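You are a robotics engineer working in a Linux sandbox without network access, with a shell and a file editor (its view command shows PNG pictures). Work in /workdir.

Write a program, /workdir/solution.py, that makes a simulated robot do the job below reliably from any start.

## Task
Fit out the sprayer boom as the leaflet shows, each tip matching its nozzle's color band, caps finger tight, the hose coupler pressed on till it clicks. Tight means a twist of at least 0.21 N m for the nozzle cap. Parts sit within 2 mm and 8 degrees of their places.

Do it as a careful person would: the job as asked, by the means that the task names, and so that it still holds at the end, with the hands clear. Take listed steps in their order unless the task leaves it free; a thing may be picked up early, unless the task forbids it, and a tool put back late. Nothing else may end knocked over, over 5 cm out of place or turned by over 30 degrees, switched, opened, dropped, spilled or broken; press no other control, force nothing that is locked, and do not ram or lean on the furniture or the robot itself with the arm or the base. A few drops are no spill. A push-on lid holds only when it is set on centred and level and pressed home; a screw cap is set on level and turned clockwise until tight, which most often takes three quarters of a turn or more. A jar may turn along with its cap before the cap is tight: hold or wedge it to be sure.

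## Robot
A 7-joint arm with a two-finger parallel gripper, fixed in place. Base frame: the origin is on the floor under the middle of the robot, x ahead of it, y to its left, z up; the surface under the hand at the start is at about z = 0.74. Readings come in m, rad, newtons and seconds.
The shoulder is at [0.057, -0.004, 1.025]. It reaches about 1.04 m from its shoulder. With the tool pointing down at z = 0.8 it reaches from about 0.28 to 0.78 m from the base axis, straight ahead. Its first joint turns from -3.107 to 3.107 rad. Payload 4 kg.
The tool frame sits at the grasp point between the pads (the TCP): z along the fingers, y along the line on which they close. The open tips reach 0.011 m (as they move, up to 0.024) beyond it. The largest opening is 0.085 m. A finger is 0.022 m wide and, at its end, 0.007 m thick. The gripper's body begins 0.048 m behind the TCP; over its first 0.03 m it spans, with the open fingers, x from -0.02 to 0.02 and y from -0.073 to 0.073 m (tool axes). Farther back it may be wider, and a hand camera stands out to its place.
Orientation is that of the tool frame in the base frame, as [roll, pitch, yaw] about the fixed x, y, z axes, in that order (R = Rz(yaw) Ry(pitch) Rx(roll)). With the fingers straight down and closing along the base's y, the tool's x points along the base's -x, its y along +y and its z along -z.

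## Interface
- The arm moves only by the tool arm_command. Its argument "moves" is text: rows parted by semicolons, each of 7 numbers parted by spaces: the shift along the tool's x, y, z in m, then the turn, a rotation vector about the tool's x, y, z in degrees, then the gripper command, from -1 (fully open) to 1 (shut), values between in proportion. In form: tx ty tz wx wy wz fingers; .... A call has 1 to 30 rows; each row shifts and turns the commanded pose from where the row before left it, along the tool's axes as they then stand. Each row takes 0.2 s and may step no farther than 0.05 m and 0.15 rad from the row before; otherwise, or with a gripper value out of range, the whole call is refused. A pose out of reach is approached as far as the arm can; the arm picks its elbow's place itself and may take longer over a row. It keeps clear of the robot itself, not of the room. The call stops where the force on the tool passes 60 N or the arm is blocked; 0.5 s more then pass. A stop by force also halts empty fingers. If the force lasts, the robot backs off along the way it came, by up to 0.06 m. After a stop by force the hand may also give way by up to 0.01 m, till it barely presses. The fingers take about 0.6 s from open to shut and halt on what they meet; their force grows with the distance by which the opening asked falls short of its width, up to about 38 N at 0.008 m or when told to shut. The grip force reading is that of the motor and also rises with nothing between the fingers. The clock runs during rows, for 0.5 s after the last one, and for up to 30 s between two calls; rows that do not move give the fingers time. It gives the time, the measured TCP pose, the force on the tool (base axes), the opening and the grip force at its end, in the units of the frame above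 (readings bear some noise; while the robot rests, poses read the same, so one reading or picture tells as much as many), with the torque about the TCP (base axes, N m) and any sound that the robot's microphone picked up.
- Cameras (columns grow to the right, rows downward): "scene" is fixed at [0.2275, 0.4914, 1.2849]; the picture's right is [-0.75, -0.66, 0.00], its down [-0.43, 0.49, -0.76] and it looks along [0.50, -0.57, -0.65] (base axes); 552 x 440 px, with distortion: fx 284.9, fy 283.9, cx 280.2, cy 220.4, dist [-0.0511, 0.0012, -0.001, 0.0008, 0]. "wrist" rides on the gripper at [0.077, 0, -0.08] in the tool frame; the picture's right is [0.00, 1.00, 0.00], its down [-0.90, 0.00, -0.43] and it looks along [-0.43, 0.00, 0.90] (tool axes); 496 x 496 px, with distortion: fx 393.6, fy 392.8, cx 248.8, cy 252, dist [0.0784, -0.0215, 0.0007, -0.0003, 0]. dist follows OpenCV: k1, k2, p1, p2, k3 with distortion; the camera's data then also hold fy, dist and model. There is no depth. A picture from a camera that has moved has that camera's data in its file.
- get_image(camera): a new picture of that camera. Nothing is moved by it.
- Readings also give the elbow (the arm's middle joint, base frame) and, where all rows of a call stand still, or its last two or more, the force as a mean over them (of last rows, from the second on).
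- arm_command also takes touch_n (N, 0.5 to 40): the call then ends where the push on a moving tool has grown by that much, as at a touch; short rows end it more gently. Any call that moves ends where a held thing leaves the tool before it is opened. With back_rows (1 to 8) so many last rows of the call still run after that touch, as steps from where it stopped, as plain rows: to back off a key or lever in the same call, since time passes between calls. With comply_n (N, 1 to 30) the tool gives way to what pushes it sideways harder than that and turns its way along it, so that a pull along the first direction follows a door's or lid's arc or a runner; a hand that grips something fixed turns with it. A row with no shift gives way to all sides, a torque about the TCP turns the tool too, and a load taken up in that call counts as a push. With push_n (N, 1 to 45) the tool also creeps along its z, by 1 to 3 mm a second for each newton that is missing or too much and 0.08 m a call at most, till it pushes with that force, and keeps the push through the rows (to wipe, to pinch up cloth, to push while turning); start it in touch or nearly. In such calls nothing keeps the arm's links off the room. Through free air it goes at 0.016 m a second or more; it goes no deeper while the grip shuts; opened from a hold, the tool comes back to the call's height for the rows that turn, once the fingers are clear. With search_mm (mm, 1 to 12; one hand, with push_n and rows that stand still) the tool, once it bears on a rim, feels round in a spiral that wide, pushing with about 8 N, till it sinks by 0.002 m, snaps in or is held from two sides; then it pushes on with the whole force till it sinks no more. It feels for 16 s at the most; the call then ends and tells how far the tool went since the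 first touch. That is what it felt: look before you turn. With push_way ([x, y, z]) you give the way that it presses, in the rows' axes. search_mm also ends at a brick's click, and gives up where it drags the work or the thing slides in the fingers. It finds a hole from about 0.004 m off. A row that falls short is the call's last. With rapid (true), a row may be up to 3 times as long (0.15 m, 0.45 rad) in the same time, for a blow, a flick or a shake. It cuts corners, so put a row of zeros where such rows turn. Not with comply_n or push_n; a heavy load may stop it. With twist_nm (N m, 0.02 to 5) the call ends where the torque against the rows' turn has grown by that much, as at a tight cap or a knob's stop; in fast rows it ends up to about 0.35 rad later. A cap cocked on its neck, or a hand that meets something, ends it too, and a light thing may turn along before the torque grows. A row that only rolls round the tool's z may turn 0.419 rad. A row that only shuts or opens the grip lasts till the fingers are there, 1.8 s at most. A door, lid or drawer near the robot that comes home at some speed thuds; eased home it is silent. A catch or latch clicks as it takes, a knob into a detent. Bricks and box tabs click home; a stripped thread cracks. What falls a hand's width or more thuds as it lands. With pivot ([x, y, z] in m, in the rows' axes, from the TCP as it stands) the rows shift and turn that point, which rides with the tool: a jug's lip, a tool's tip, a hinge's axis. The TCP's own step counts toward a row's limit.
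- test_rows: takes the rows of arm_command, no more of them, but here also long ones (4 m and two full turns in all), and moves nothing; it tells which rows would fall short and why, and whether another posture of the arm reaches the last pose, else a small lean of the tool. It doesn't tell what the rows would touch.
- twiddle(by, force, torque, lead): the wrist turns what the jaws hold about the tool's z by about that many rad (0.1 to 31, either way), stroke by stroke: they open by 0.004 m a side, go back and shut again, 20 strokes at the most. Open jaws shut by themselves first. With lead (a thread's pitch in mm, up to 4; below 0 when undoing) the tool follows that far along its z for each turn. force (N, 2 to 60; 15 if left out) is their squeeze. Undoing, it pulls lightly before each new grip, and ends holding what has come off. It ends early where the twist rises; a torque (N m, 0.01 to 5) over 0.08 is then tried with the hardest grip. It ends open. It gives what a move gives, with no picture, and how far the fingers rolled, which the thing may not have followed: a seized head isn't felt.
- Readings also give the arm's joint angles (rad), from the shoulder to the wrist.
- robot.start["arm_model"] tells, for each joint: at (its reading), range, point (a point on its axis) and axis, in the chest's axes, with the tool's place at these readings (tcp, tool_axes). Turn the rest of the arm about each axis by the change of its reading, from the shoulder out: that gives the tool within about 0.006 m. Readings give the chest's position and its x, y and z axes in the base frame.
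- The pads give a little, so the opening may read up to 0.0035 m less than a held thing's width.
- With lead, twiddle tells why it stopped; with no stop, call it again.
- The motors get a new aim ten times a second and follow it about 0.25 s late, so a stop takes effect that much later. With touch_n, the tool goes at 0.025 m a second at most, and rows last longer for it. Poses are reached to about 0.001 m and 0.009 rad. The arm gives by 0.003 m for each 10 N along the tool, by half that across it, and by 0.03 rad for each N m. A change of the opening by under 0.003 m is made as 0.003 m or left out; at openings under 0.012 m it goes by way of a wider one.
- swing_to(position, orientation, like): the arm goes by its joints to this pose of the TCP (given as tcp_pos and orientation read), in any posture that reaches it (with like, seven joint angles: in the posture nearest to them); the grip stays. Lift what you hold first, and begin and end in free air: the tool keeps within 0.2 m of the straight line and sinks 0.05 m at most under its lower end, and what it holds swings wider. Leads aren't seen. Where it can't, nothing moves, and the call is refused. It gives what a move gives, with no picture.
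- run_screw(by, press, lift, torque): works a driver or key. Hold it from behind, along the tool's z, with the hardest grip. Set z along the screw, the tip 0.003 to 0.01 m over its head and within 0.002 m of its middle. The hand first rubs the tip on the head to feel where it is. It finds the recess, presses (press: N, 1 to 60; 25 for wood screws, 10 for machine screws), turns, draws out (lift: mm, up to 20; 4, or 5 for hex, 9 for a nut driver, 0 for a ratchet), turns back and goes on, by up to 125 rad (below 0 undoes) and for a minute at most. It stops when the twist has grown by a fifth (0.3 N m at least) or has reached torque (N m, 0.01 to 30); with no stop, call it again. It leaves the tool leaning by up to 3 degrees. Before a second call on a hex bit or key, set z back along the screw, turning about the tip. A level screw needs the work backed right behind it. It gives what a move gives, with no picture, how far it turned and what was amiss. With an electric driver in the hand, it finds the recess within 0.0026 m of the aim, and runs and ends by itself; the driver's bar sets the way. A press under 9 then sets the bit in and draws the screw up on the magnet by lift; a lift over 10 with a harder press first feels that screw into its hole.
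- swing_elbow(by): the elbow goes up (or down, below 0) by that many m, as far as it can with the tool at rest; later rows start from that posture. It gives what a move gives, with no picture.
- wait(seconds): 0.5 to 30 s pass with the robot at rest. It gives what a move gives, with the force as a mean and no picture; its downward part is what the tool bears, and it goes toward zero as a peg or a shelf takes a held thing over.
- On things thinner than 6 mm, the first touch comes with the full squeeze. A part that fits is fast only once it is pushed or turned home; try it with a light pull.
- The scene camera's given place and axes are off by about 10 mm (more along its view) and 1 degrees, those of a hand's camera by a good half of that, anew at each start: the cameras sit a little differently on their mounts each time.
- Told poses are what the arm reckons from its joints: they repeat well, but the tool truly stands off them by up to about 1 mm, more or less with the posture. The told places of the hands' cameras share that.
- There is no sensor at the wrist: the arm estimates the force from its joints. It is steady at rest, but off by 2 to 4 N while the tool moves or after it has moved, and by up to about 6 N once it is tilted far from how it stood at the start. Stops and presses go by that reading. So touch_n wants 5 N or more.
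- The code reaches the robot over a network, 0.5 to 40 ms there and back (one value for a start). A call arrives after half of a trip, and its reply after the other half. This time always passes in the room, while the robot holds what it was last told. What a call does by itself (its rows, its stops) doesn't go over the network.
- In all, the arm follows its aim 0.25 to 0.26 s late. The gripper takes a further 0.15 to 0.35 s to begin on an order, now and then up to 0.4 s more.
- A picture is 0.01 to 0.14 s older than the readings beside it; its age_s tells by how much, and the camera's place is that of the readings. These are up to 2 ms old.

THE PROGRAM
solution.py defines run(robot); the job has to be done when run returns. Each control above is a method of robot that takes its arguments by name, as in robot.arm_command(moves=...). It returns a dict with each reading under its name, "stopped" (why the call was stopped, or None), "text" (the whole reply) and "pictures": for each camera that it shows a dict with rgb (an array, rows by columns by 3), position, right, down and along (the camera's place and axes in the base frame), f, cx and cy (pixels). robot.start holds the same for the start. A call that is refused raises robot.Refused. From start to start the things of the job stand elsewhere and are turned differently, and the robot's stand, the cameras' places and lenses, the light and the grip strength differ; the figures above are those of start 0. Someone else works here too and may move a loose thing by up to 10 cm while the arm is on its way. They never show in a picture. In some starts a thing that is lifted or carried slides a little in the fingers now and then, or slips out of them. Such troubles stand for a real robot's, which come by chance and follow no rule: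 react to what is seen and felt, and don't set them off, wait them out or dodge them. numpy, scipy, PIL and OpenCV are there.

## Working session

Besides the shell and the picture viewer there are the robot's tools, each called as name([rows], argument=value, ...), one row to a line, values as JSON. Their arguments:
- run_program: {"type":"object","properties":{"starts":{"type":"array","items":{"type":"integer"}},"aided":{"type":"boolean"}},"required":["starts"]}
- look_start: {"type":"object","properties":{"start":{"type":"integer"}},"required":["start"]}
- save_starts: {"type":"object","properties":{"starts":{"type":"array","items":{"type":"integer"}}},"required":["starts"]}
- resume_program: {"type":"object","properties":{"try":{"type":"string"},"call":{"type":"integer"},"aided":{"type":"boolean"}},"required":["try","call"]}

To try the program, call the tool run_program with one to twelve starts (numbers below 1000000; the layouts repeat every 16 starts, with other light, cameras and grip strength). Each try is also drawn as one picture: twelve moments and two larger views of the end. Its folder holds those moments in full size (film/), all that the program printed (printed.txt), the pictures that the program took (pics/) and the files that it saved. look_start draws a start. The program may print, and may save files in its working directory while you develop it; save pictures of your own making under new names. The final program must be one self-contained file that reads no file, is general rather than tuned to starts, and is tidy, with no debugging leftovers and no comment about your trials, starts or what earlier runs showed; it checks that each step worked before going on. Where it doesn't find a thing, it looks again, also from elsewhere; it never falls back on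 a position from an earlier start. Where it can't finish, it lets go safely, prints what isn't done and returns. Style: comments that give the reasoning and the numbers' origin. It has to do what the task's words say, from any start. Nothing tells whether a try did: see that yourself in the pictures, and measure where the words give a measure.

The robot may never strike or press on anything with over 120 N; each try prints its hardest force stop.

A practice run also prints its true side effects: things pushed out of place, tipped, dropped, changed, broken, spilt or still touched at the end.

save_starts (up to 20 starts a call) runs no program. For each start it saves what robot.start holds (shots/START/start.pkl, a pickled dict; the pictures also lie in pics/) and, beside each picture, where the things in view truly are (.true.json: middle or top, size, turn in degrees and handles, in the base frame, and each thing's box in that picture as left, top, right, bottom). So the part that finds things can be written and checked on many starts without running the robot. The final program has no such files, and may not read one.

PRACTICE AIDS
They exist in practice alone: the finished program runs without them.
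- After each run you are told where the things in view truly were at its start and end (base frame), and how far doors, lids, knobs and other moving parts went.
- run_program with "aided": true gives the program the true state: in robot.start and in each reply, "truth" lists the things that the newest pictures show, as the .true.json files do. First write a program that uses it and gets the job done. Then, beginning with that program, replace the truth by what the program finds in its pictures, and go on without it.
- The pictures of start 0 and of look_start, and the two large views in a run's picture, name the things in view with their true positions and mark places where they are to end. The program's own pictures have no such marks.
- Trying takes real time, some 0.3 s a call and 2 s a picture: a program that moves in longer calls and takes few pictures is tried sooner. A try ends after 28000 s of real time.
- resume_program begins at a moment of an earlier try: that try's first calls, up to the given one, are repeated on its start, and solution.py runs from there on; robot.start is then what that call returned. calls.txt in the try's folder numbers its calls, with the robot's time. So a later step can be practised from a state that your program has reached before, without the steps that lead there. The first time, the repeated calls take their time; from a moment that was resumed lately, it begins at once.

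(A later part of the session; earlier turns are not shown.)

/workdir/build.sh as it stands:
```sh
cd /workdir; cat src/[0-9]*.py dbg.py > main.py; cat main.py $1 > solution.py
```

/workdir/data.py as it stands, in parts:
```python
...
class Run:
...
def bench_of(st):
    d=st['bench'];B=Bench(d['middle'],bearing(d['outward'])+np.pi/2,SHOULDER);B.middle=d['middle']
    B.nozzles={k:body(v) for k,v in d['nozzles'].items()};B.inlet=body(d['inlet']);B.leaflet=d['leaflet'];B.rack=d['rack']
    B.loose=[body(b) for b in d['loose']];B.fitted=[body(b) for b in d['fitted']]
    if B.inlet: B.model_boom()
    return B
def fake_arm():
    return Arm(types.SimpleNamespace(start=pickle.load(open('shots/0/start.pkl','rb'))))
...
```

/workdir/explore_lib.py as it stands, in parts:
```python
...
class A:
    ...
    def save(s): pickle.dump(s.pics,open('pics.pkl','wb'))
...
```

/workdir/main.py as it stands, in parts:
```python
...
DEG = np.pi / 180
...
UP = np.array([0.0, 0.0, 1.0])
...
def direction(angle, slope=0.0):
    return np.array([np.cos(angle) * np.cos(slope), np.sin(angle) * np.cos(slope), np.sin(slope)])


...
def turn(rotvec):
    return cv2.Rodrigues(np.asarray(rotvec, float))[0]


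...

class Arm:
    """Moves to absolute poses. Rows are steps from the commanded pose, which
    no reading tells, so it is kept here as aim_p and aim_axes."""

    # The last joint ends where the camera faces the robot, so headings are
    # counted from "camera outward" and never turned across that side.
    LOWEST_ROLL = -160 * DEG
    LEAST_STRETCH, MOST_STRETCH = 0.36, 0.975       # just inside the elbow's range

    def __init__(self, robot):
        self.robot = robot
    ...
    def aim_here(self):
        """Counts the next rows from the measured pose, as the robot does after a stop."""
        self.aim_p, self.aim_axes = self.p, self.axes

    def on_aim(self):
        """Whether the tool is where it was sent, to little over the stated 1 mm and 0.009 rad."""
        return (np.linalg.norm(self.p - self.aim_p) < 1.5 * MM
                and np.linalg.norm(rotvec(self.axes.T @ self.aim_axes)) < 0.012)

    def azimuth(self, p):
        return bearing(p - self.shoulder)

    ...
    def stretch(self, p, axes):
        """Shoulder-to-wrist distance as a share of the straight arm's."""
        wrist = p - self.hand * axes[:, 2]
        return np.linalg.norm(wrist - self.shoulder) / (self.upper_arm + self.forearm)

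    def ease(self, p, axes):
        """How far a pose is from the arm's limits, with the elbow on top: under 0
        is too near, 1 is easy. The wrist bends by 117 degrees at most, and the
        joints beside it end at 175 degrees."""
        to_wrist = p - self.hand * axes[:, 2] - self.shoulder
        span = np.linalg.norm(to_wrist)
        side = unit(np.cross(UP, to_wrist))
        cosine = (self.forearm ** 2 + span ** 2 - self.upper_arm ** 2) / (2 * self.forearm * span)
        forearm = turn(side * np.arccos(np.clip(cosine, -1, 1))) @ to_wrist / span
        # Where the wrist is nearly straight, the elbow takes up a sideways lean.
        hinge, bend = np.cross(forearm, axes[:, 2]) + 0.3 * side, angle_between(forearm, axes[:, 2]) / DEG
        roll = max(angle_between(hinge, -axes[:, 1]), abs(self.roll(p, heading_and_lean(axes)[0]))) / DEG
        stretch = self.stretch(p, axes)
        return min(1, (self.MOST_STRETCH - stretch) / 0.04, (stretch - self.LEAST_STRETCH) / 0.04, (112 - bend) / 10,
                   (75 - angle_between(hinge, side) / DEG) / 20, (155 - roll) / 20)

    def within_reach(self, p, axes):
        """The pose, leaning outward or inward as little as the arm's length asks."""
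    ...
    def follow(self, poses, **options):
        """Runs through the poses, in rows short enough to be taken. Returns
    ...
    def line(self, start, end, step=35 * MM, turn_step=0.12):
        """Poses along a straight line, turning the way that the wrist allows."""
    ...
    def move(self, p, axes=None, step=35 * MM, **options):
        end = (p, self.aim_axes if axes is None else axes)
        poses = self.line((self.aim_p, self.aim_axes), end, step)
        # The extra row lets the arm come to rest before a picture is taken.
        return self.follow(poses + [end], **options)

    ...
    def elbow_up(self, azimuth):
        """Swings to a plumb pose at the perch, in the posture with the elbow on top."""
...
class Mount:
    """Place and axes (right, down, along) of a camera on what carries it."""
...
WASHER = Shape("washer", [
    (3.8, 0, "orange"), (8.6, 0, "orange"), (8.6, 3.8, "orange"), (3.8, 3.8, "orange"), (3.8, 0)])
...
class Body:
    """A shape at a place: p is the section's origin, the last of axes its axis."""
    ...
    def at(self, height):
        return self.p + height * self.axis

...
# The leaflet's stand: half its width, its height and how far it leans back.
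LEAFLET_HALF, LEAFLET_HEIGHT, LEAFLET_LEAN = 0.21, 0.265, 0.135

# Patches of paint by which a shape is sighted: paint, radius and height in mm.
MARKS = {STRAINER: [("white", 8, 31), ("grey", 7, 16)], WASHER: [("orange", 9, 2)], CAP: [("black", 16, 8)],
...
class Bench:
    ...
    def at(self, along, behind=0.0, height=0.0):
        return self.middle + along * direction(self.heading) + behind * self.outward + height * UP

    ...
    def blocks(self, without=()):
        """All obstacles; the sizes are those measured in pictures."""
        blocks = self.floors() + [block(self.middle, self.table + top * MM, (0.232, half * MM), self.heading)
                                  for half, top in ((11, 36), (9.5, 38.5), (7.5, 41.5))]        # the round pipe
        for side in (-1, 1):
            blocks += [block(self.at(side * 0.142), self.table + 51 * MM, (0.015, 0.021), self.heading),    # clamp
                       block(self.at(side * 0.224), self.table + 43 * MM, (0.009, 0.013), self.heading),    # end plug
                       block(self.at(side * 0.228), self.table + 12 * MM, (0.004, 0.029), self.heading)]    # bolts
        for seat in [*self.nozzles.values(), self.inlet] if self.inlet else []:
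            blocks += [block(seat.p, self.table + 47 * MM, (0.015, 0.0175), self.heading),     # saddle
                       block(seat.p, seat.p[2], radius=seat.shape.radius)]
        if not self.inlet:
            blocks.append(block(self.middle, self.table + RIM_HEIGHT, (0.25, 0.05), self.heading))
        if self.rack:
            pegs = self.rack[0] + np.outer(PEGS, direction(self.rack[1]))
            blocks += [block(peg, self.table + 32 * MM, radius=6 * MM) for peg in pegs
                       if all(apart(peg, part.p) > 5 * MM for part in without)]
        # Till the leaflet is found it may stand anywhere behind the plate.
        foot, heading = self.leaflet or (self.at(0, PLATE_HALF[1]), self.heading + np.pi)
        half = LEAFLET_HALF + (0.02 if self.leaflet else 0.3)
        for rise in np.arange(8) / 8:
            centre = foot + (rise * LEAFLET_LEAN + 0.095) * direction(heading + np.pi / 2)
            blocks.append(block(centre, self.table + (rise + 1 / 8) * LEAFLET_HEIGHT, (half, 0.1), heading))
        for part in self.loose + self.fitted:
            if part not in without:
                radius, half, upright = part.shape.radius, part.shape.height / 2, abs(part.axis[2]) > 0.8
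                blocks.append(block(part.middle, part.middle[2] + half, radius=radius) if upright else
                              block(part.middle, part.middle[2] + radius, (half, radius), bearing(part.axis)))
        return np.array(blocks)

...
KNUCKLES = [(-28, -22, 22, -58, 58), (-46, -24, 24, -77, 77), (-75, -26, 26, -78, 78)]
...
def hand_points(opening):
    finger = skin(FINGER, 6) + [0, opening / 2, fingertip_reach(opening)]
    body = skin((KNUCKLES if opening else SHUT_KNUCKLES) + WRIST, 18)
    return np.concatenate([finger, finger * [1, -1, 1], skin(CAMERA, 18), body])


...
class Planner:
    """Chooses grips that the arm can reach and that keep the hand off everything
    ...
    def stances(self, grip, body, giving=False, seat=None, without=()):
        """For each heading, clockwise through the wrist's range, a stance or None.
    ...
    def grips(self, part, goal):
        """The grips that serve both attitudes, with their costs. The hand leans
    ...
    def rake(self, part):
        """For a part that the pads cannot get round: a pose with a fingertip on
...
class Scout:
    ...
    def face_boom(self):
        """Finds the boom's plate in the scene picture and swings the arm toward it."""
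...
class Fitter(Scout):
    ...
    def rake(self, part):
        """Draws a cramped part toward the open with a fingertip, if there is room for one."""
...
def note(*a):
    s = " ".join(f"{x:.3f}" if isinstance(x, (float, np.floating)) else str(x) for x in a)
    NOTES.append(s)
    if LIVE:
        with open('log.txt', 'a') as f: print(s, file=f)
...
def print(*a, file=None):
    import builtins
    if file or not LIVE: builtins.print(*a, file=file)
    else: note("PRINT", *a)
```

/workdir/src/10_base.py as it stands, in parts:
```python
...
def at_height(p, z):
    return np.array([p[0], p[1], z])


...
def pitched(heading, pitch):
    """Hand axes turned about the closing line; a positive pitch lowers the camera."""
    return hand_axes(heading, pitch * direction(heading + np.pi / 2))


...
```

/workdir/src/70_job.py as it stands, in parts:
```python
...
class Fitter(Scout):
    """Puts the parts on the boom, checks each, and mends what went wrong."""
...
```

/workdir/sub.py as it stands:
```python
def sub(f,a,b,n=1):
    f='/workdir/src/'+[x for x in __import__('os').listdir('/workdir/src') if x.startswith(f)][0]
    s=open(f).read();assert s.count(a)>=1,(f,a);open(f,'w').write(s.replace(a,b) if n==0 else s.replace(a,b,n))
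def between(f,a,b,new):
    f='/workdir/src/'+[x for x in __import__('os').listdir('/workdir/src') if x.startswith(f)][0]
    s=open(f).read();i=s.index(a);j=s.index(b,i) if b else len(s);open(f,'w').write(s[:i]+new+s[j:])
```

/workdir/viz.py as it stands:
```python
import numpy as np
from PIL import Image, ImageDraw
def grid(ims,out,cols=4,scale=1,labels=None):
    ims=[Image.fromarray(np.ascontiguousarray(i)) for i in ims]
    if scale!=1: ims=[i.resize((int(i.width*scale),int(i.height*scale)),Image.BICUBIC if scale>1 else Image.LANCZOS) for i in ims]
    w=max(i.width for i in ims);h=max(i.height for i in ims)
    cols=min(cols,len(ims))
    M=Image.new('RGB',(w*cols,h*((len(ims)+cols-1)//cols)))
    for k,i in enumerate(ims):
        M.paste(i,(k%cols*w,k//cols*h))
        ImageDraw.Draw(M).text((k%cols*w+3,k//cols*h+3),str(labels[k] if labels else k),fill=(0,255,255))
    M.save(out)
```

run_program(starts=[1036,1037,1038,1039,1040,1041,1042,1043,1044,1045,1046,1047])

```text
start 1036: the program ran to its end; ended at 1376 s after 592 calls; force stops 0; side effects: none; picture: runs/092_start1036/film.png
truly, at the start (base frame, m): nozzle strainer middle [0.387, -0.39, 0.756], turned 154.0 degrees; sealing washer middle [0.323, -0.473, 0.769], turned 179.0 degrees; red spray tip middle [0.232, -0.413, 0.748], turned -160.0 degrees; nozzle strainer middle [0.267, -0.571, 0.764], turned 163.0 degrees; sealing washer middle [0.283, -0.472, 0.769], turned 179.0 degrees; yellow spray tip middle [-0.045, -0.459, 0.748], turned 39.0 degrees; nozzle strainer middle [0.271, -0.534, 0.756], turned -75.0 degrees; sealing washer middle [0.243, -0.472, 0.769], turned 179.0 degrees; blue spray tip middle [0.314, -0.342, 0.748], turned -26.0 degrees; nozzle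 cap middle [0.319, -0.538, 0.748], turned 175.0 degrees; nozzle cap middle [0.157, -0.498, 0.748], turned 80.0 degrees; nozzle cap middle [0.218, -0.362, 0.748], turned 141.0 degrees; hose coupler middle [0.08, -0.433, 0.755], turned 18.0 degrees; nozzle rack middle [0.343, -0.474, 0.756], turned 179.0 degrees
truly, at the end (base frame, m): red spray tip middle [0.39, -0.59, 0.834], turned -157.0 degrees; yellow spray tip middle [0.2, -0.59, 0.834], turned 54.0 degrees; blue spray tip middle [0.01, -0.59, 0.834], turned -75.0 degrees; nozzle cap middle [0.2, -0.59, 0.824], turned 107.0 degrees; nozzle cap middle [0.01, -0.59, 0.824], turned 64.0 degrees; nozzle cap middle [0.39, -0.59, 0.824], turned 107.0 degrees; hose coupler middle [0.105, -0.59, 0.821], turned 144.0 degrees; nozzle rack middle [0.343, -0.474, 0.756], turned 179.0 degrees; leaflet middle [0.098, -0.78, 0.873], turned 170.0 degrees
Trying again, since the strainer is not where it was seen.
Trying again, since the fingers met something on the way to the strainer.
The boom is fitted out.

start 1037: the program ran to its end; ended at 1152 s after 531 calls; force stops 0; side effects: none; picture: runs/092_start1037/film.png
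truly, at the start (base frame, m): nozzle strainer middle [0.446, 0.415, 0.756], turned 168.0 degrees; sealing washer middle [0.57, 0.25, 0.769], turned -90.0 degrees; red spray tip middle [0.576, 0.116, 0.748], turned -145.0 degrees; nozzle strainer middle [0.768, 0.157, 0.756], turned -27.0 degrees; sealing washer middle [0.57, 0.21, 0.769], turned -90.0 degrees; yellow spray tip middle [0.465, 0.191, 0.748], turned -83.0 degrees; nozzle strainer middle [0.666, 0.421, 0.756], turned -131.0 degrees; sealing washer middle [0.57, 0.17, 0.769], turned -90.0 degrees; blue spray tip middle [0.594, 0.024, 0.748], turned 32.0 degrees; nozzle cap middle [0.634, 0.214, 0.748], turned -163.0 degrees; nozzle cap middle [0.605, -0.03, 0.748], turned -164.0 degrees; nozzle cap middle [0.533, -0.035, 0.748], turned -172.0 degrees; hose coupler middle [0.624, -0.173, 0.755], turned -94.0 degrees; nozzle rack middle [0.57, 0.27, 0.756], turned -90.0 degrees
truly, at the end (base frame, m): red spray tip middle [0.69, 0.29, 0.834], turned 157.0 degrees; yellow spray tip middle [0.69, 0.1, 0.834], turned -117.0 degrees; blue spray tip middle [0.69, -0.09, 0.834], turned 14.0 degrees; nozzle cap middle [0.69, 0.1, 0.824], turned 126.0 degrees; nozzle cap middle [0.69, -0.09, 0.824], turned 129.0 degrees; nozzle cap middle [0.69, 0.29, 0.824], turned 131.0 degrees; hose coupler middle [0.69, 0.005, 0.821], turned 126.0 degrees; nozzle rack middle [0.57, 0.27, 0.756], turned -90.0 degrees; leaflet middle [0.91, 0.113, 0.873], turned -89.0 degrees
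The boom is fitted out.

start 1038: the program ran to its end; ended at 1111 s after 496 calls; force stops 0; side effects: none; picture: runs/092_start1038/film.png
truly, at the start (base frame, m): nozzle strainer middle [0.457, 0.311, 0.756], turned -115.0 degrees; sealing washer middle [0.571, 0.247, 0.769], turned -85.0 degrees; red spray tip middle [0.528, -0.259, 0.748], turned 55.0 degrees; nozzle strainer middle [0.635, 0.237, 0.756], turned -35.0 degrees; sealing washer middle [0.574, 0.207, 0.769], turned -85.0 degrees; yellow spray tip middle [0.466, 0.253, 0.748], turned 69.0 degrees; nozzle strainer middle [0.62, -0.048, 0.756], turned -172.0 degrees; sealing washer middle [0.577, 0.167, 0.769], turned -85.0 degrees; blue spray tip middle [0.572, 0.035, 0.748], turned -27.0 degrees; nozzle cap middle [0.477, -0.112, 0.748], turned 103.0 degrees; nozzle cap middle [0.506, 0.022, 0.748], turned 1.0 degrees; nozzle cap middle [0.542, -0.047, 0.748], turned 103.0 degrees; hose coupler middle [0.477, -0.047, 0.755], turned 9.0 degrees; nozzle rack middle [0.569, 0.267, 0.756], turned -85.0 degrees
truly, at the end (base frame, m): red spray tip middle [0.69, 0.29, 0.834], turned 99.0 degrees; yellow spray tip middle [0.69, 0.1, 0.834], turned 38.0 degrees; blue spray tip middle [0.69, -0.09, 0.834], turned -47.0 degrees; nozzle cap middle [0.69, 0.1, 0.824], turned 104.0 degrees; nozzle cap middle [0.69, -0.09, 0.824], turned -86.0 degrees; nozzle cap middle [0.69, 0.29, 0.824], turned 45.0 degrees; hose coupler middle [0.69, 0.005, 0.821], turned 114.0 degrees; nozzle rack middle [0.569, 0.267, 0.756], turned -85.0 degrees; leaflet middle [0.906, 0.155, 0.873], turned -90.0 degrees
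The boom is fitted out.

start 1039: the program ran to its end; ended at 1402 s after 623 calls; force stops 0; side effects: none; picture: runs/092_start1039/film.png
truly, at the start (base frame, m): nozzle strainer middle [0.604, -0.024, 0.756], turned 31.0 degrees; red spray tip middle [0.49, -0.098, 0.748], turned 53.0 degrees; nozzle strainer middle [0.451, 0.367, 0.756], turned 53.0 degrees; yellow spray tip middle [0.566, 0.069, 0.748], turned -85.0 degrees; nozzle strainer middle [0.561, 0.184, 0.756], turned 69.0 degrees; blue spray tip middle [0.604, 0.029, 0.748], turned -42.0 degrees; nozzle cap middle [0.598, 0.12, 0.748], turned -66.0 degrees; nozzle cap middle [0.468, 0.258, 0.748], turned -16.0 degrees; nozzle cap middle [0.489, 0.047, 0.748], turned -125.0 degrees; hose coupler middle [0.621, -0.147, 0.755], turned -23.0 degrees
truly, at the end (base frame, m): red spray tip middle [0.69, 0.34, 0.834], turned 82.0 degrees; yellow spray tip middle [0.69, 0.15, 0.834], turned -93.0 degrees; blue spray tip middle [0.69, -0.04, 0.834], turned -58.0 degrees; nozzle cap middle [0.69, 0.15, 0.824], turned -115.0 degrees; nozzle cap middle [0.69, 0.34, 0.824], turned -129.0 degrees; nozzle cap middle [0.69, -0.04, 0.824], turned 160.0 degrees; hose coupler middle [0.69, 0.055, 0.821], turned 87.0 degrees; leaflet middle [0.887, 0.149, 0.873], turned -90.0 degrees; nozzle rack middle [0.555, 0.345, 0.756], turned -93.0 degrees
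Trying again, since the cap has slid in the fingers.
The boom is fitted out.

start 1040: the program ran to its end; ended at 1594 s after 552 calls; force stops 0; side effects: none; picture: runs/092_start1040/film.png
truly, at the start (base frame, m): nozzle strainer middle [0.417, 0.317, 0.756], turned -97.0 degrees; sealing washer middle [0.514, 0.279, 0.769], turned -94.0 degrees; red spray tip middle [0.446, 0.166, 0.748], turned 163.0 degrees; nozzle strainer middle [0.505, 0.018, 0.756], turned -42.0 degrees; sealing washer middle [0.511, 0.239, 0.769], turned -94.0 degrees; yellow spray tip middle [0.466, 0.094, 0.748], turned -65.0 degrees; nozzle strainer middle [0.5, 0.454, 0.756], turned -38.0 degrees; sealing washer middle [0.509, 0.199, 0.769], turned -94.0 degrees; blue spray tip middle [0.518, 0.076, 0.748], turned 118.0 degrees; nozzle cap middle [0.423, -0.03, 0.748], turned -149.0 degrees; nozzle cap middle [0.336, 0.036, 0.748], turned 30.0 degrees; nozzle cap middle [0.364, -0.037, 0.748], turned -162.0 degrees; hose coupler middle [0.402, 0.051, 0.755], turned -171.0 degrees; nozzle rack middle [0.515, 0.299, 0.756], turned -94.0 degrees
truly, at the end (base frame, m): nozzle strainer middle [0.59, 0.1, 0.806], turned -151.0 degrees; red spray tip middle [0.59, 0.29, 0.834], turned 157.0 degrees; sealing washer middle [0.59, -0.09, 0.824], turned -145.0 degrees; yellow spray tip middle [0.466, 0.094, 0.748], turned -65.0 degrees; nozzle strainer middle [0.589, -0.09, 0.806], turned -89.0 degrees; sealing washer middle [0.658, 0.042, 0.742], turned 131.0 degrees; blue spray tip middle [0.518, 0.076, 0.748], turned 118.0 degrees; nozzle cap middle [0.59, 0.29, 0.824], turned 164.0 degrees; nozzle cap middle [0.336, 0.036, 0.748], turned 30.0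 degrees; nozzle cap middle [0.364, -0.037, 0.748], turned -162.0 degrees; hose coupler middle [0.402, 0.051, 0.755], turned -171.0 degrees; leaflet middle [0.768, 0.02, 0.873], turned -82.0 degrees; nozzle rack middle [0.515, 0.299, 0.756], turned -94.0 degrees
Trying again, since the strainer is not between the pads.
Trying again, since a move ended early (stopped in row 10: the held thing left the tool; the commanded pose is now the measured one).
Trying again, since the washer is not on its seat.
Trying again, since the washer lies where it cannot be taken.
Trying again, since the washer lies where it cannot be taken.
Trying again, since the washer lies where it cannot be taken.
Trying again, since the washer lies where it cannot be taken.
Trying again, since the washer lies where it cannot be taken.
Trying again, since the washer lies where it cannot be taken.
Trying again, since the washer lies where it cannot be taken.
Trying again, since the washer lies where it cannot be taken.
Trying again, since the washer lies where it cannot be taken.
Giving up, since the washer lies where it cannot be taken. Not done: the washer on the yellow nozzle, the blue tip on the blue nozzle, the yellow tip on the yellow nozzle, the cap on the blue nozzle, the cap on the yellow nozzle, the coupler on the inlet.

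start 1041: the program ran to its end; ended at 1277 s after 594 calls; force stops 0; side effects: none; picture: runs/092_start1041/film.png
truly, at the start (base frame, m): nozzle strainer middle [0.333, -0.627, 0.756], turned 90.0 degrees; sealing washer middle [0.402, -0.554, 0.769], turned 178.0 degrees; red spray tip middle [0.267, -0.527, 0.748], turned 99.0 degrees; nozzle strainer middle [0.224, -0.672, 0.764], turned -135.0 degrees; sealing washer middle [0.362, -0.552, 0.769], turned 178.0 degrees; yellow spray tip middle [0.206, -0.547, 0.748], turned 26.0 degrees; nozzle strainer middle [0.495, -0.494, 0.756], turned 14.0 degrees; sealing washer middle [0.322, -0.55, 0.769], turned 178.0 degrees; blue spray tip middle [0.007, -0.63, 0.748], turned -103.0 degrees; nozzle cap middle [0.4, -0.48, 0.748], turned 161.0 degrees; nozzle cap middle [0.01, -0.566, 0.748], turned -151.0 degrees; nozzle cap middle [0.148, -0.5, 0.748], turned -55.0 degrees; hose coupler middle [0.239, -0.611, 0.755], turned 27.0 degrees; nozzle rack middle [0.422, -0.554, 0.756], turned 178.0 degrees
truly, at the end (base frame, m): red spray tip middle [0.44, -0.69, 0.834], turned 51.0 degrees; yellow spray tip middle [0.25, -0.69, 0.834], turned 19.0 degrees; blue spray tip middle [0.06, -0.69, 0.834], turned -104.0 degrees; nozzle cap middle [0.06, -0.69, 0.824], turned 58.0 degrees; nozzle cap middle [0.25, -0.69, 0.824], turned 154.0 degrees; nozzle cap middle [0.44, -0.69, 0.824], turned -143.0 degrees; hose coupler middle [0.155, -0.69, 0.821], turned 39.0 degrees; nozzle rack middle [0.422, -0.554, 0.756], turned 178.0 degrees; leaflet middle [0.333, -0.897, 0.873], turned 177.0 degrees
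The boom is fitted out.

start 1042: the program ran to its end; ended at 1403 s after 619 calls; force stops 0; side effects: none; picture: runs/092_start1042/film.png
truly, at the start (base frame, m): nozzle strainer middle [0.478, 0.26, 0.756], turned -36.0 degrees; sealing washer middle [0.611, 0.322, 0.769], turned -107.0 degrees; red spray tip middle [0.52, -0.082, 0.748], turned -172.0 degrees; nozzle strainer middle [0.557, 0.162, 0.756], turned -33.0 degrees; sealing washer middle [0.599, 0.284, 0.769], turned -107.0 degrees; yellow spray tip middle [0.61, -0.038, 0.748], turned -82.0 degrees; nozzle strainer middle [0.493, 0.329, 0.756], turned -11.0 degrees; sealing washer middle [0.587, 0.246, 0.769], turned -107.0 degrees; blue spray tip middle [0.553, -0.133, 0.748], turned -134.0 degrees; nozzle cap middle [0.488, -0.181, 0.748], turned -136.0 degrees; nozzle cap middle [0.484, 0.114, 0.748], turned 13.0 degrees; nozzle cap middle [0.693, -0.207, 0.748], turned 24.0 degrees; hose coupler middle [0.641, 0.108, 0.755], turned 66.0 degrees; nozzle rack middle [0.617, 0.341, 0.756], turned -107.0 degrees
truly, at the end (base frame, m): red spray tip middle [0.69, 0.29, 0.834], turned -149.0 degrees; yellow spray tip middle [0.69, 0.1, 0.834], turned -102.0 degrees; blue spray tip middle [0.69, -0.09, 0.834], turned -143.0 degrees; nozzle cap middle [0.69, -0.09, 0.824], turned 165.0 degrees; nozzle cap middle [0.69, 0.29, 0.824], turned -43.0 degrees; nozzle cap middle [0.69, 0.1, 0.824], turned -14.0 degrees; hose coupler middle [0.69, 0.005, 0.821], turned -137.0 degrees; leaflet middle [0.915, 0.055, 0.873], turned -92.0 degrees; nozzle rack middle [0.617, 0.341, 0.756], turned -108.0 degrees
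Trying again, since the strainer is not where it was seen.
Trying again, since the coupler did not come up.
Trying again, since the coupler did not come up.
The boom is fitted out.

start 1043: the program ran to its end; ended at 1174 s after 532 calls; force stops 0; side effects: none; picture: runs/092_start1043/film.png
truly, at the start (base frame, m): sealing washer middle [0.646, 0.339, 0.769], turned -96.0 degrees; red spray tip middle [0.634, 0.133, 0.748], turned -163.0 degrees; nozzle strainer middle [0.626, 0.2, 0.756], turned 107.0 degrees; sealing washer middle [0.642, 0.299, 0.769], turned -96.0 degrees; yellow spray tip middle [0.517, 0.254, 0.748], turned 151.0 degrees; nozzle strainer middle [0.543, 0.419, 0.756], turned 114.0 degrees; sealing washer middle [0.638, 0.259, 0.769], turned -96.0 degrees; blue spray tip middle [0.537, 0.012, 0.748], turned -98.0 degrees; nozzle cap middle [0.581, 0.066, 0.748], turned 178.0 degrees; nozzle cap middle [0.554, -0.097, 0.748], turned -163.0 degrees; nozzle cap middle [0.579, 0.13, 0.748], turned -128.0 degrees; hose coupler middle [0.65, -0.162, 0.755], turned 173.0 degrees; nozzle rack middle [0.648, 0.358, 0.756], turned -96.0 degrees
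truly, at the end (base frame, m): red spray tip middle [0.74, 0.34, 0.834], turned -162.0 degrees; yellow spray tip middle [0.74, 0.15, 0.834], turned 120.0 degrees; blue spray tip middle [0.74, -0.04, 0.834], turned -112.0 degrees; nozzle cap middle [0.74, 0.15, 0.824], turned 98.0 degrees; nozzle cap middle [0.74, 0.34, 0.824], turned 136.0 degrees; nozzle cap middle [0.74, -0.04, 0.824], turned 137.0 degrees; hose coupler middle [0.74, 0.055, 0.821], turned 128.0 degrees; nozzle rack middle [0.648, 0.358, 0.756], turned -96.0 degrees; leaflet middle [0.964, 0.158, 0.873], turned -82.0 degrees
The boom is fitted out.

start 1044: the program ran to its end; ended at 1266 s after 576 calls; force stops 0; side effects: none; picture: runs/092_start1044/film.png
truly, at the start (base frame, m): nozzle strainer middle [0.554, 0.267, 0.756], turned -104.0 degrees; sealing washer middle [0.642, 0.169, 0.769], turned -82.0 degrees; red spray tip middle [0.558, -0.131, 0.748], turned 177.0 degrees; nozzle strainer middle [0.536, 0.229, 0.756], turned 52.0 degrees; sealing washer middle [0.648, 0.129, 0.769], turned -82.0 degrees; yellow spray tip middle [0.552, 0.0, 0.748], turned -42.0 degrees; nozzle strainer middle [0.71, 0.013, 0.764], turned 9.0 degrees; sealing washer middle [0.654, 0.09, 0.769], turned -82.0 degrees; blue spray tip middle [0.501, -0.28, 0.748], turned 148.0 degrees; nozzle cap middle [0.567, -0.255, 0.748], turned 9.0 degrees; nozzle cap middle [0.601, -0.055, 0.748], turned 6.0 degrees; nozzle cap middle [0.661, -0.047, 0.748], turned 116.0 degrees; hose coupler middle [0.581, -0.195, 0.755], turned 155.0 degrees
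truly, at the end (base frame, m): red spray tip middle [0.74, 0.24, 0.834], turned -155.0 degrees; yellow spray tip middle [0.74, 0.05, 0.834], turned -40.0 degrees; blue spray tip middle [0.74, -0.14, 0.834], turned 158.0 degrees; nozzle cap middle [0.74, 0.05, 0.824], turned 34.0 degrees; nozzle cap middle [0.74, 0.24, 0.824], turned -71.0 degrees; nozzle cap middle [0.74, -0.14, 0.824], turned 19.0 degrees; hose coupler middle [0.74, -0.045, 0.821], turned 138.0 degrees; nozzle rack middle [0.639, 0.188, 0.756], turned -82.0 degrees; leaflet middle [0.987, 0.111, 0.873], turned -79.0 degrees
The boom is fitted out.

start 1045: the program ran to its end; ended at 1087 s after 486 calls; force stops 0; side effects: none; picture: runs/092_start1045/film.png
truly, at the start (base frame, m): nozzle strainer middle [0.627, 0.032, 0.756], turned -167.0 degrees; sealing washer middle [0.566, 0.215, 0.769], turned -92.0 degrees; red spray tip middle [0.524, -0.247, 0.748], turned -144.0 degrees; nozzle strainer middle [0.481, 0.289, 0.756], turned 90.0 degrees; sealing washer middle [0.565, 0.175, 0.769], turned -92.0 degrees; yellow spray tip middle [0.625, 0.096, 0.748], turned 45.0 degrees; nozzle strainer middle [0.444, 0.196, 0.756], turned 19.0 degrees; sealing washer middle [0.563, 0.135, 0.769], turned -92.0 degrees; blue spray tip middle [0.455, 0.124, 0.748], turned -82.0 degrees; nozzle cap middle [0.47, -0.093, 0.748], turned -145.0 degrees; nozzle cap middle [0.636, 0.182, 0.748], turned 141.0 degrees; nozzle cap middle [0.602, -0.201, 0.748], turned 79.0 degrees; hose coupler middle [0.552, 0.007, 0.755], turned -136.0 degrees; nozzle rack middle [0.567, 0.235, 0.756], turned -92.0 degrees
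truly, at the end (base frame, m): red spray tip middle [0.69, 0.24, 0.834], turned -102.0 degrees; yellow spray tip middle [0.69, 0.05, 0.834], turned 30.0 degrees; blue spray tip middle [0.69, -0.14, 0.834], turned -119.0 degrees; nozzle cap middle [0.69, 0.24, 0.824], turned -176.0 degrees; nozzle cap middle [0.69, 0.05, 0.824], turned 96.0 degrees; nozzle cap middle [0.69, -0.14, 0.824], turned 24.0 degrees; hose coupler middle [0.69, -0.045, 0.821], turned 111.0 degrees; nozzle rack middle [0.567, 0.235, 0.756], turned -92.0 degrees; leaflet middle [0.926, 0.062, 0.873], turned -79.0 degrees
The boom is fitted out.

start 1046: the program ran to its end; ended at 1216 s after 545 calls; force stops 0; side effects: none; picture: runs/092_start1046/film.png
truly, at the start (base frame, m): nozzle strainer middle [0.555, 0.542, 0.756], turned -102.0 degrees; sealing washer middle [0.522, 0.341, 0.769], turned -82.0 degrees; red spray tip middle [0.501, 0.111, 0.748], turned -137.0 degrees; nozzle strainer middle [0.404, 0.277, 0.756], turned 123.0 degrees; sealing washer middle [0.527, 0.301, 0.769], turned -82.0 degrees; yellow spray tip middle [0.398, 0.073, 0.748], turned 98.0 degrees; nozzle strainer middle [0.448, 0.257, 0.756], turned 102.0 degrees; sealing washer middle [0.533, 0.261, 0.769], turned -82.0 degrees; blue spray tip middle [0.447, 0.079, 0.748], turned 65.0 degrees; nozzle cap middle [0.594, -0.116, 0.748], turned -117.0 degrees; nozzle cap middle [0.416, -0.007, 0.748], turned 25.0 degrees; nozzle cap middle [0.463, 0.175, 0.748], turned -114.0 degrees; hose coupler middle [0.491, -0.086, 0.755], turned 43.0 degrees; bump knob middle [0.46, -0.37, 0.751], turned -90.0 degrees
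truly, at the end (base frame, m): red spray tip middle [0.64, 0.39, 0.834], turned -132.0 degrees; yellow spray tip middle [0.64, 0.2, 0.834], turned 99.0 degrees; blue spray tip middle [0.64, 0.01, 0.834], turned 45.0 degrees; nozzle cap middle [0.64, 0.2, 0.824], turned -142.0 degrees; nozzle cap middle [0.64, 0.39, 0.824], turned -21.0 degrees; nozzle cap middle [0.64, 0.01, 0.824], turned 169.0 degrees; hose coupler middle [0.64, 0.105, 0.821], turned 151.0 degrees; nozzle rack middle [0.519, 0.361, 0.756], turned -82.0 degrees; leaflet middle [0.845, 0.126, 0.873], turned -105.0 degrees
Trying again, since the strainer is not between the pads.
The boom is fitted out.

start 1047: the program ran to its end; ended at 1241 s after 551 calls; force stops 0; side effects: none; picture: runs/092_start1047/film.png
truly, at the start (base frame, m): nozzle strainer middle [0.6, 0.328, 0.756], turned -162.0 degrees; sealing washer middle [0.511, 0.223, 0.769], turned -72.0 degrees; red spray tip middle [0.544, -0.158, 0.748], turned -126.0 degrees; nozzle strainer middle [0.716, 0.445, 0.756], turned -130.0 degrees; sealing washer middle [0.524, 0.185, 0.769], turned -72.0 degrees; yellow spray tip middle [0.51, -0.03, 0.748], turned 10.0 degrees; nozzle strainer middle [0.599, 0.431, 0.756], turned 176.0 degrees; sealing washer middle [0.536, 0.147, 0.769], turned -72.0 degrees; blue spray tip middle [0.506, 0.011, 0.748], turned -99.0 degrees; nozzle cap middle [0.607, 0.093, 0.748], turned 122.0 degrees; nozzle cap middle [0.551, 0.016, 0.748], turned -10.0 degrees; nozzle cap middle [0.594, -0.073, 0.748], turned 75.0 degrees; hose coupler middle [0.49, -0.085, 0.755], turned 98.0 degrees; bump knob middle [0.51, -0.42, 0.751], turned -90.0 degrees; wound spool middle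 [0.6, -0.5, 0.765], turned -90.0 degrees
truly, at the end (base frame, m): red spray tip middle [0.69, 0.34, 0.834], turned -85.0 degrees; yellow spray tip middle [0.691, 0.15, 0.834], turned -24.0 degrees; blue spray tip middle [0.69, -0.04, 0.834], turned -65.0 degrees; nozzle cap middle [0.69, 0.15, 0.824], turned 89.0 degrees; nozzle cap middle [0.69, 0.34, 0.824], turned -52.0 degrees; nozzle cap middle [0.69, -0.04, 0.824], turned 33.0 degrees; hose coupler middle [0.69, 0.055, 0.821], turned 126.0 degrees; nozzle rack middle [0.505, 0.242, 0.756], turned -72.0 degrees; leaflet middle [0.875, 0.23, 0.873], turned -94.0 degrees
Trying again, since the strainer is not between the pads.
The boom is fitted out.
```

```bash
cd /workdir; for d in $(ls runs | grep ^092); do echo -n "${d#*start}: "; sed 's/Trying again, since //' runs/$d/printed.txt | uniq -c | sed -E 's/^ *1 //' | cut -c1-110 | tr '\n' '|'; echo; done
```

```text
1036: the strainer is not where it was seen.|the fingers met something on the way to the strainer.|The boom is fitted out.|
1037: The boom is fitted out.|
1038: The boom is fitted out.|
1039: the cap has slid in the fingers.|The boom is fitted out.|
1040: the strainer is not between the pads.|a move ended early (stopped in row 10: the held thing left the tool; the commanded pose is now the measured on|the washer is not on its seat.|      9 the washer lies where it cannot be taken.|Giving up, since the washer lies where it cannot be taken. Not done: the washer on the yellow nozzle, the blue|
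1041: The boom is fitted out.|
1042: the strainer is not where it was seen.|      2 the coupler did not come up.|The boom is fitted out.|
1043: The boom is fitted out.|
1044: The boom is fitted out.|
1045: The boom is fitted out.|
1046: the strainer is not between the pads.|The boom is fitted out.|
1047: the strainer is not between the pads.|The boom is fitted out.|
```

```bash
cd /workdir && cp cand_092.py fallback_092.py; d=runs/092_start1040; tail -42 $d/calls.txt | awk '{printf "%s:%s%s ",$1,$2,substr($4,1,1)}'; ls $d/pics | tail -1; python - <<'E'
import glob,os,numpy as np
from PIL import Image
f=sorted(glob.glob('runs/092_start1040/pics/*_wrist.png'),key=lambda f:int(os.path.basename(f).split('_')[0]));print(len(f))
ims=[np.array(Image.open(f[i]).convert('RGB').resize((330,330))) for i in (-58,-57,-56,-4,-3,-2)]
Image.fromarray(np.vstack([np.hstack(ims[:3]),np.hstack(ims[3:])])).save('v/a.png')
E
```

```text
511:1392.6g 512:1399.2a 513:1399.2g 514:1430.1a 515:1431.9a 516:1438.4a 517:1441.5a 518:1441.6g 519:1447.3a 520:1447.3g 521:1452.9a 522:1452.9g 523:1460.1a 524:1463.2a 525:1463.2g 526:1469.8a 527:1470.5a 528:1470.6g 529:1475.9a 530:1475.9g 531:1506.8a 532:1508.6a 533:1515.1a 534:1519.0a 535:1519.0g 536:1524.4a 537:1524.4g 538:1530.5a 539:1530.5g 540:1537.6a 541:1540.5a 542:1540.5g 543:1546.5a 544:1546.5g 545:1552.5a 546:1552.5g 547:1583.4a 548:1585.1a 549:1586.8a 550:1593.4a 551:1594.1a 552:1594.1g 612_wrist.png
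124
```

View /workdir/v/a.png

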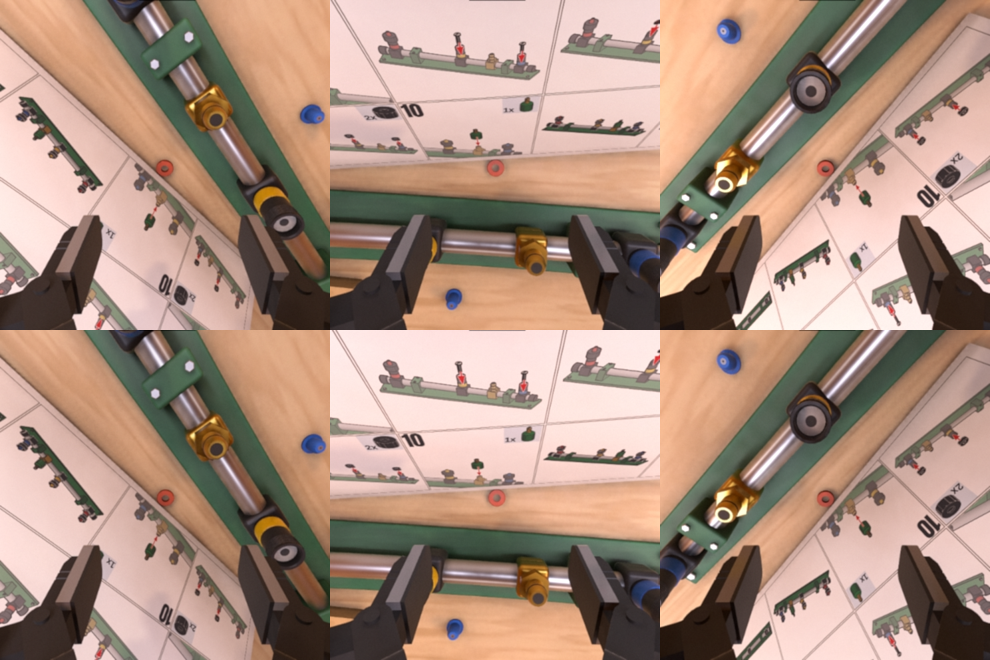

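```bash
cd /workdir && python - <<'E'
from sub import *
sub('50','''        for rise in np.arange(8) / 8:
''','''        for rise in np.arange(LEAFLET_STEPS) / LEAFLET_STEPS:
''')
sub('50','(rise + 1 / 8)','(rise + 1 / LEAFLET_STEPS)')
sub('50','''0.21, 0.265, 0.135
''','''0.21, 0.265, 0.135
LEAFLET_STEPS = 8
''')
sub('20','(155 - roll) / 20','(MOST_ROLL - roll) / (MOST_ROLL - 135)')
sub('20','''

class Arm:''','''MOST_ROLL = 155


class Arm:''')
E
cat src/[0-9]*.py dbg.py > main.py; cat > t64.py <<'E'
from data import *
from multiprocessing import Pool
rng=np.random.default_rng(1);C=[]
for n in sorted(x for x in os.listdir('runs') if x.startswith('080')):
    s=[s for s in Run(n).stash if s['tag']=='seated'][4];B=bench_of(s);k=0
    if n.endswith('816'): C.append((s,np.array([.658,.042,B.table])))
    while k<5:
        p=B.at(rng.uniform(-.27,.27),rng.uniform(.044,.16));l=(p-B.leaflet[0])@turn(UP*B.leaflet[1])
        if abs(l[0])<.21 and l[1]>-.009: p=p-direction(B.leaflet[1]+np.pi/2)*(l[1]+rng.uniform(.009,.025))
        if (p-B.middle)@B.outward>.044: C.append((s,p));k+=1
K0=list(main.KNUCKLES)
def one(v):
    steps,roll,narrow=v;main.LEAFLET_STEPS=steps;main.MOST_ROLL=roll;Arm.LOWEST_ROLL=-np.pi if roll>160 else -160*DEG
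    main.KNUCKLES[:]=[(-28,-22,22,-52,52),(-46,-24,24,-62,62),(-75,-26,26,-72,72)] if narrow else K0;hand_points.cache_clear();o=''
    for s,p in C:
        B=bench_of(s);w=Body(WASHER,p);B.loose.append(w);P=Planner(fake_arm(),B,Mount(*s['mount'][:2]))
        o+='.' if any(any(P.stances(g,w)) for _,g in sorted(P.grips(w,w),key=lambda e:e[0])) else 'r' if P.rake(w) else 'X'
    print(v,o,o.count('r'),o.count('X'),flush=True)
with Pool(2) as p: p.map(one,[(8,155,0),(32,155,0),(32,155,1),(32,168,1)],1)
E
OMP_NUM_THREADS=1 timeout 560 python t64.py
```

```text
(32, 155, 0) XX.rXXX..X...r.r..XX.r.....r.rr.....XX..X.r..r.....r...XX.... 10 13
(8, 155, 0) XX.XXXXr.Xr..XrX..XX.r..r..r.Xr.....XX..X.rX.X.....X...XX.rr. 10 20
(32, 155, 1) XX.rXXX..X...r.r..XX.r.....r.rr.....XX..X.r..r.....r...XX.... 10 13
(32, 168, 1) XX.rXXX..X...r.r..XX.r.....r.rr.....r...X.r..r.....r...XX.... 11 11
```

```bash
cd /workdir; sed -i 's/\[(8,155,0),(32,155,0),(32,155,1),(32,168,1)\]/[(32,200,0),(32,200,1)]/' t64.py; OMP_NUM_THREADS=1 timeout 400 python t64.py; cat > exp_roll.py <<'E'

def run(robot):
    F = Fitter(robot); arm = F.arm; middle, h = F.face_boom(); az = arm.azimuth(middle) + 1.3
    for r, pitch, top in ((0.6, 0, 195), (0.7, -15, 195), (0.78, 15, 195), (0.78, 0, 185), (0.85, 25, 195), (0.68, 20, 180)):
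        arm.elbow_up(az); p = at_height(arm.shoulder + r * direction(az), 0.86); out = []
        for roll in (140, top, 0):
            ok = arm.follow([arm.within_reach(*q) for q in arm.line((arm.aim_p, arm.aim_axes), (p, pitched(az + roll * DEG, pitch * DEG * (roll > 0))))]) and arm.move(arm.aim_p)
            out.append(f"{roll} {ok} {arm.on_aim()} {np.round(np.array(arm.reading['joint angles'])[[2, 4, 5, 6]] / DEG).astype(int)} el{arm.reading['elbow'][2]:.2f}")
        note("RO", r, pitch, f"st{arm.stretch(p, pitched(az + np.pi, pitch * DEG)):.2f}", " | ".join(out)); arm.aim_here(); arm.move(*arm.within_reach(at_height(arm.p, 1.05), arm.axes))
E
sh build.sh exp_roll.py
```

```text
(32, 200, 0) XX..XXX..X...r.r..XX.r.....r.rr.....r.....r..r.....r...XX.... 10 10
(32, 200, 1) XX..XXX..X...r.r..XX.r.....r.rr.....r...X.r..r.....r...XX.... 10 11
```

run_program(starts=[848], aided=true)

```text
start 848: the program ran to its end; ended at 151 s after 50 calls; force stops 0; side effects: none; picture: runs/093_start848/film.png
truly, at the start (base frame, m): nozzle strainer middle [0.416, 0.317, 0.756], turned -97.0 degrees; sealing washer middle [0.514, 0.279, 0.769], turned -94.0 degrees; red spray tip middle [0.446, 0.166, 0.748], turned 163.0 degrees; nozzle strainer middle [0.505, 0.018, 0.756], turned -42.0 degrees; sealing washer middle [0.511, 0.24, 0.769], turned -94.0 degrees; yellow spray tip middle [0.466, 0.094, 0.748], turned -65.0 degrees; nozzle strainer middle [0.5, 0.455, 0.756], turned -38.0 degrees; sealing washer middle [0.509, 0.2, 0.769], turned -94.0 degrees; blue spray tip middle [0.518, 0.076, 0.748], turned 118.0 degrees; nozzle cap middle [0.423, -0.03, 0.748], turned -149.0 degrees; nozzle cap middle [0.336, 0.036, 0.748], turned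 30.0 degrees; nozzle cap middle [0.364, -0.036, 0.748], turned -162.0 degrees; hose coupler middle [0.402, 0.051, 0.755], turned -171.0 degrees; nozzle rack middle [0.515, 0.299, 0.756], turned -94.0 degrees
truly, at the end (base frame, m): nozzle strainer middle [0.416, 0.317, 0.756], turned -97.0 degrees; sealing washer middle [0.514, 0.279, 0.769], turned -94.0 degrees; red spray tip middle [0.446, 0.166, 0.748], turned 163.0 degrees; nozzle strainer middle [0.505, 0.018, 0.756], turned -42.0 degrees; sealing washer middle [0.511, 0.24, 0.769], turned -94.0 degrees; yellow spray tip middle [0.466, 0.094, 0.748], turned -65.0 degrees; nozzle strainer middle [0.5, 0.455, 0.756], turned -38.0 degrees; sealing washer middle [0.509, 0.2, 0.769], turned -94.0 degrees; blue spray tip middle [0.518, 0.076, 0.748], turned 118.0 degrees; nozzle cap middle [0.423, -0.03, 0.748], turned -149.0 degrees; nozzle cap middle [0.336, 0.036, 0.748], turned 30.0 degrees; nozzle cap middle [0.364, -0.036, 0.748], turned -162.0 degrees; hose coupler middle [0.402, 0.051, 0.755], turned -171.0 degrees
```

```bash
cd /workdir && cp fallback_092.py solution.py; cut -c1-250 runs/093*/log.txt
```

```text
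RO 0.600 0 st0.84 140 True True [-30  25  67 125] el1.29 | 195 True True [-41  34  71 174] el1.27 | 0 True True [ 3 -3 65  2] el1.30
RO 0.700 -15 st1.08 140 True True [-28  17  86 139] el1.18 | 195 True False [-96  94 102 176] el1.10 | 0 True False [-96  91 101 -17] el1.10
  STOP None  [0.1062 0.7769 0.8591] [ 3.2 -0.1  0.4] [1.295, 1.414, -1.646, 0.487, 1.585, 1.482, 3.051]
RO 0.780 15 st0.97 140 True True [-21  32  72 128] el1.18 | 195 False True [-94  91  85 175] el1.10 | 0 True True [-91  91  85 -16] el1.10
RO 0.780 0 st1.08 140 True False [-24  24  71 134] el1.18 | 185 True False [-38  38  73 176] el1.17 | 0 True False [-15  15  69  -4] el1.19
  STOP None  [0.1135 0.8483 0.8585] [ 2.9 -0.3  2.6] [1.295, 1.45, -1.641, 0.463, 1.635, 1.222, 3.058]
RO 0.850 25 st0.99 140 True False [-16  39  59 120] el1.16 | 195 False True [-94  94  70 175] el1.08 | 0 True True [-91  95  70 -17] el1.09
RO 0.680 20 st0.80 140 True True [-22  40  56 111] el1.28 | 180 True True [-37  42  46 152] el1.28 | 0 True True [-3  3 80 -1] el1.22
```

```bash
cd /workdir && cmp solution.py fallback_092.py && echo same; diff -r src src_old6; cat final.sh; cat build.sh; wc -l solution.py
```

```text
same
diff -r src/20_arm.py src_old6/20_arm.py
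5d4
< MOST_ROLL = 155
72c71
<                    (75 - angle_between(hinge, side) / DEG) / 20, (MOST_ROLL - roll) / (MOST_ROLL - 135))
---
>                    (75 - angle_between(hinge, side) / DEG) / 20, (155 - roll) / 20)
diff -r src/50_bench.py src_old6/50_bench.py
15d14
< LEAFLET_STEPS = 8
214c213
<         for rise in np.arange(LEAFLET_STEPS) / LEAFLET_STEPS:
---
>         for rise in np.arange(8) / 8:
216c215
<             blocks.append(block(centre, self.table + (rise + 1 / LEAFLET_STEPS) * LEAFLET_HEIGHT, (half, 0.1), heading))
---
>             blocks.append(block(centre, self.table + (rise + 1 / 8) * LEAFLET_HEIGHT, (half, 0.1), heading))
cd /workdir; cat src/[0-9]*.py | grep -vE '^\s*(note|keep|stash)\(' > solution.py
python -m py_compile solution.py && grep -nE '(^|[^_])\b(note|keep|stash)\(' solution.py; wc -l solution.py; awk 'length>120' solution.py | wc -l
cd /workdir; cat src/[0-9]*.py dbg.py > main.py; cat main.py $1 > solution.py
1932 solution.py
```

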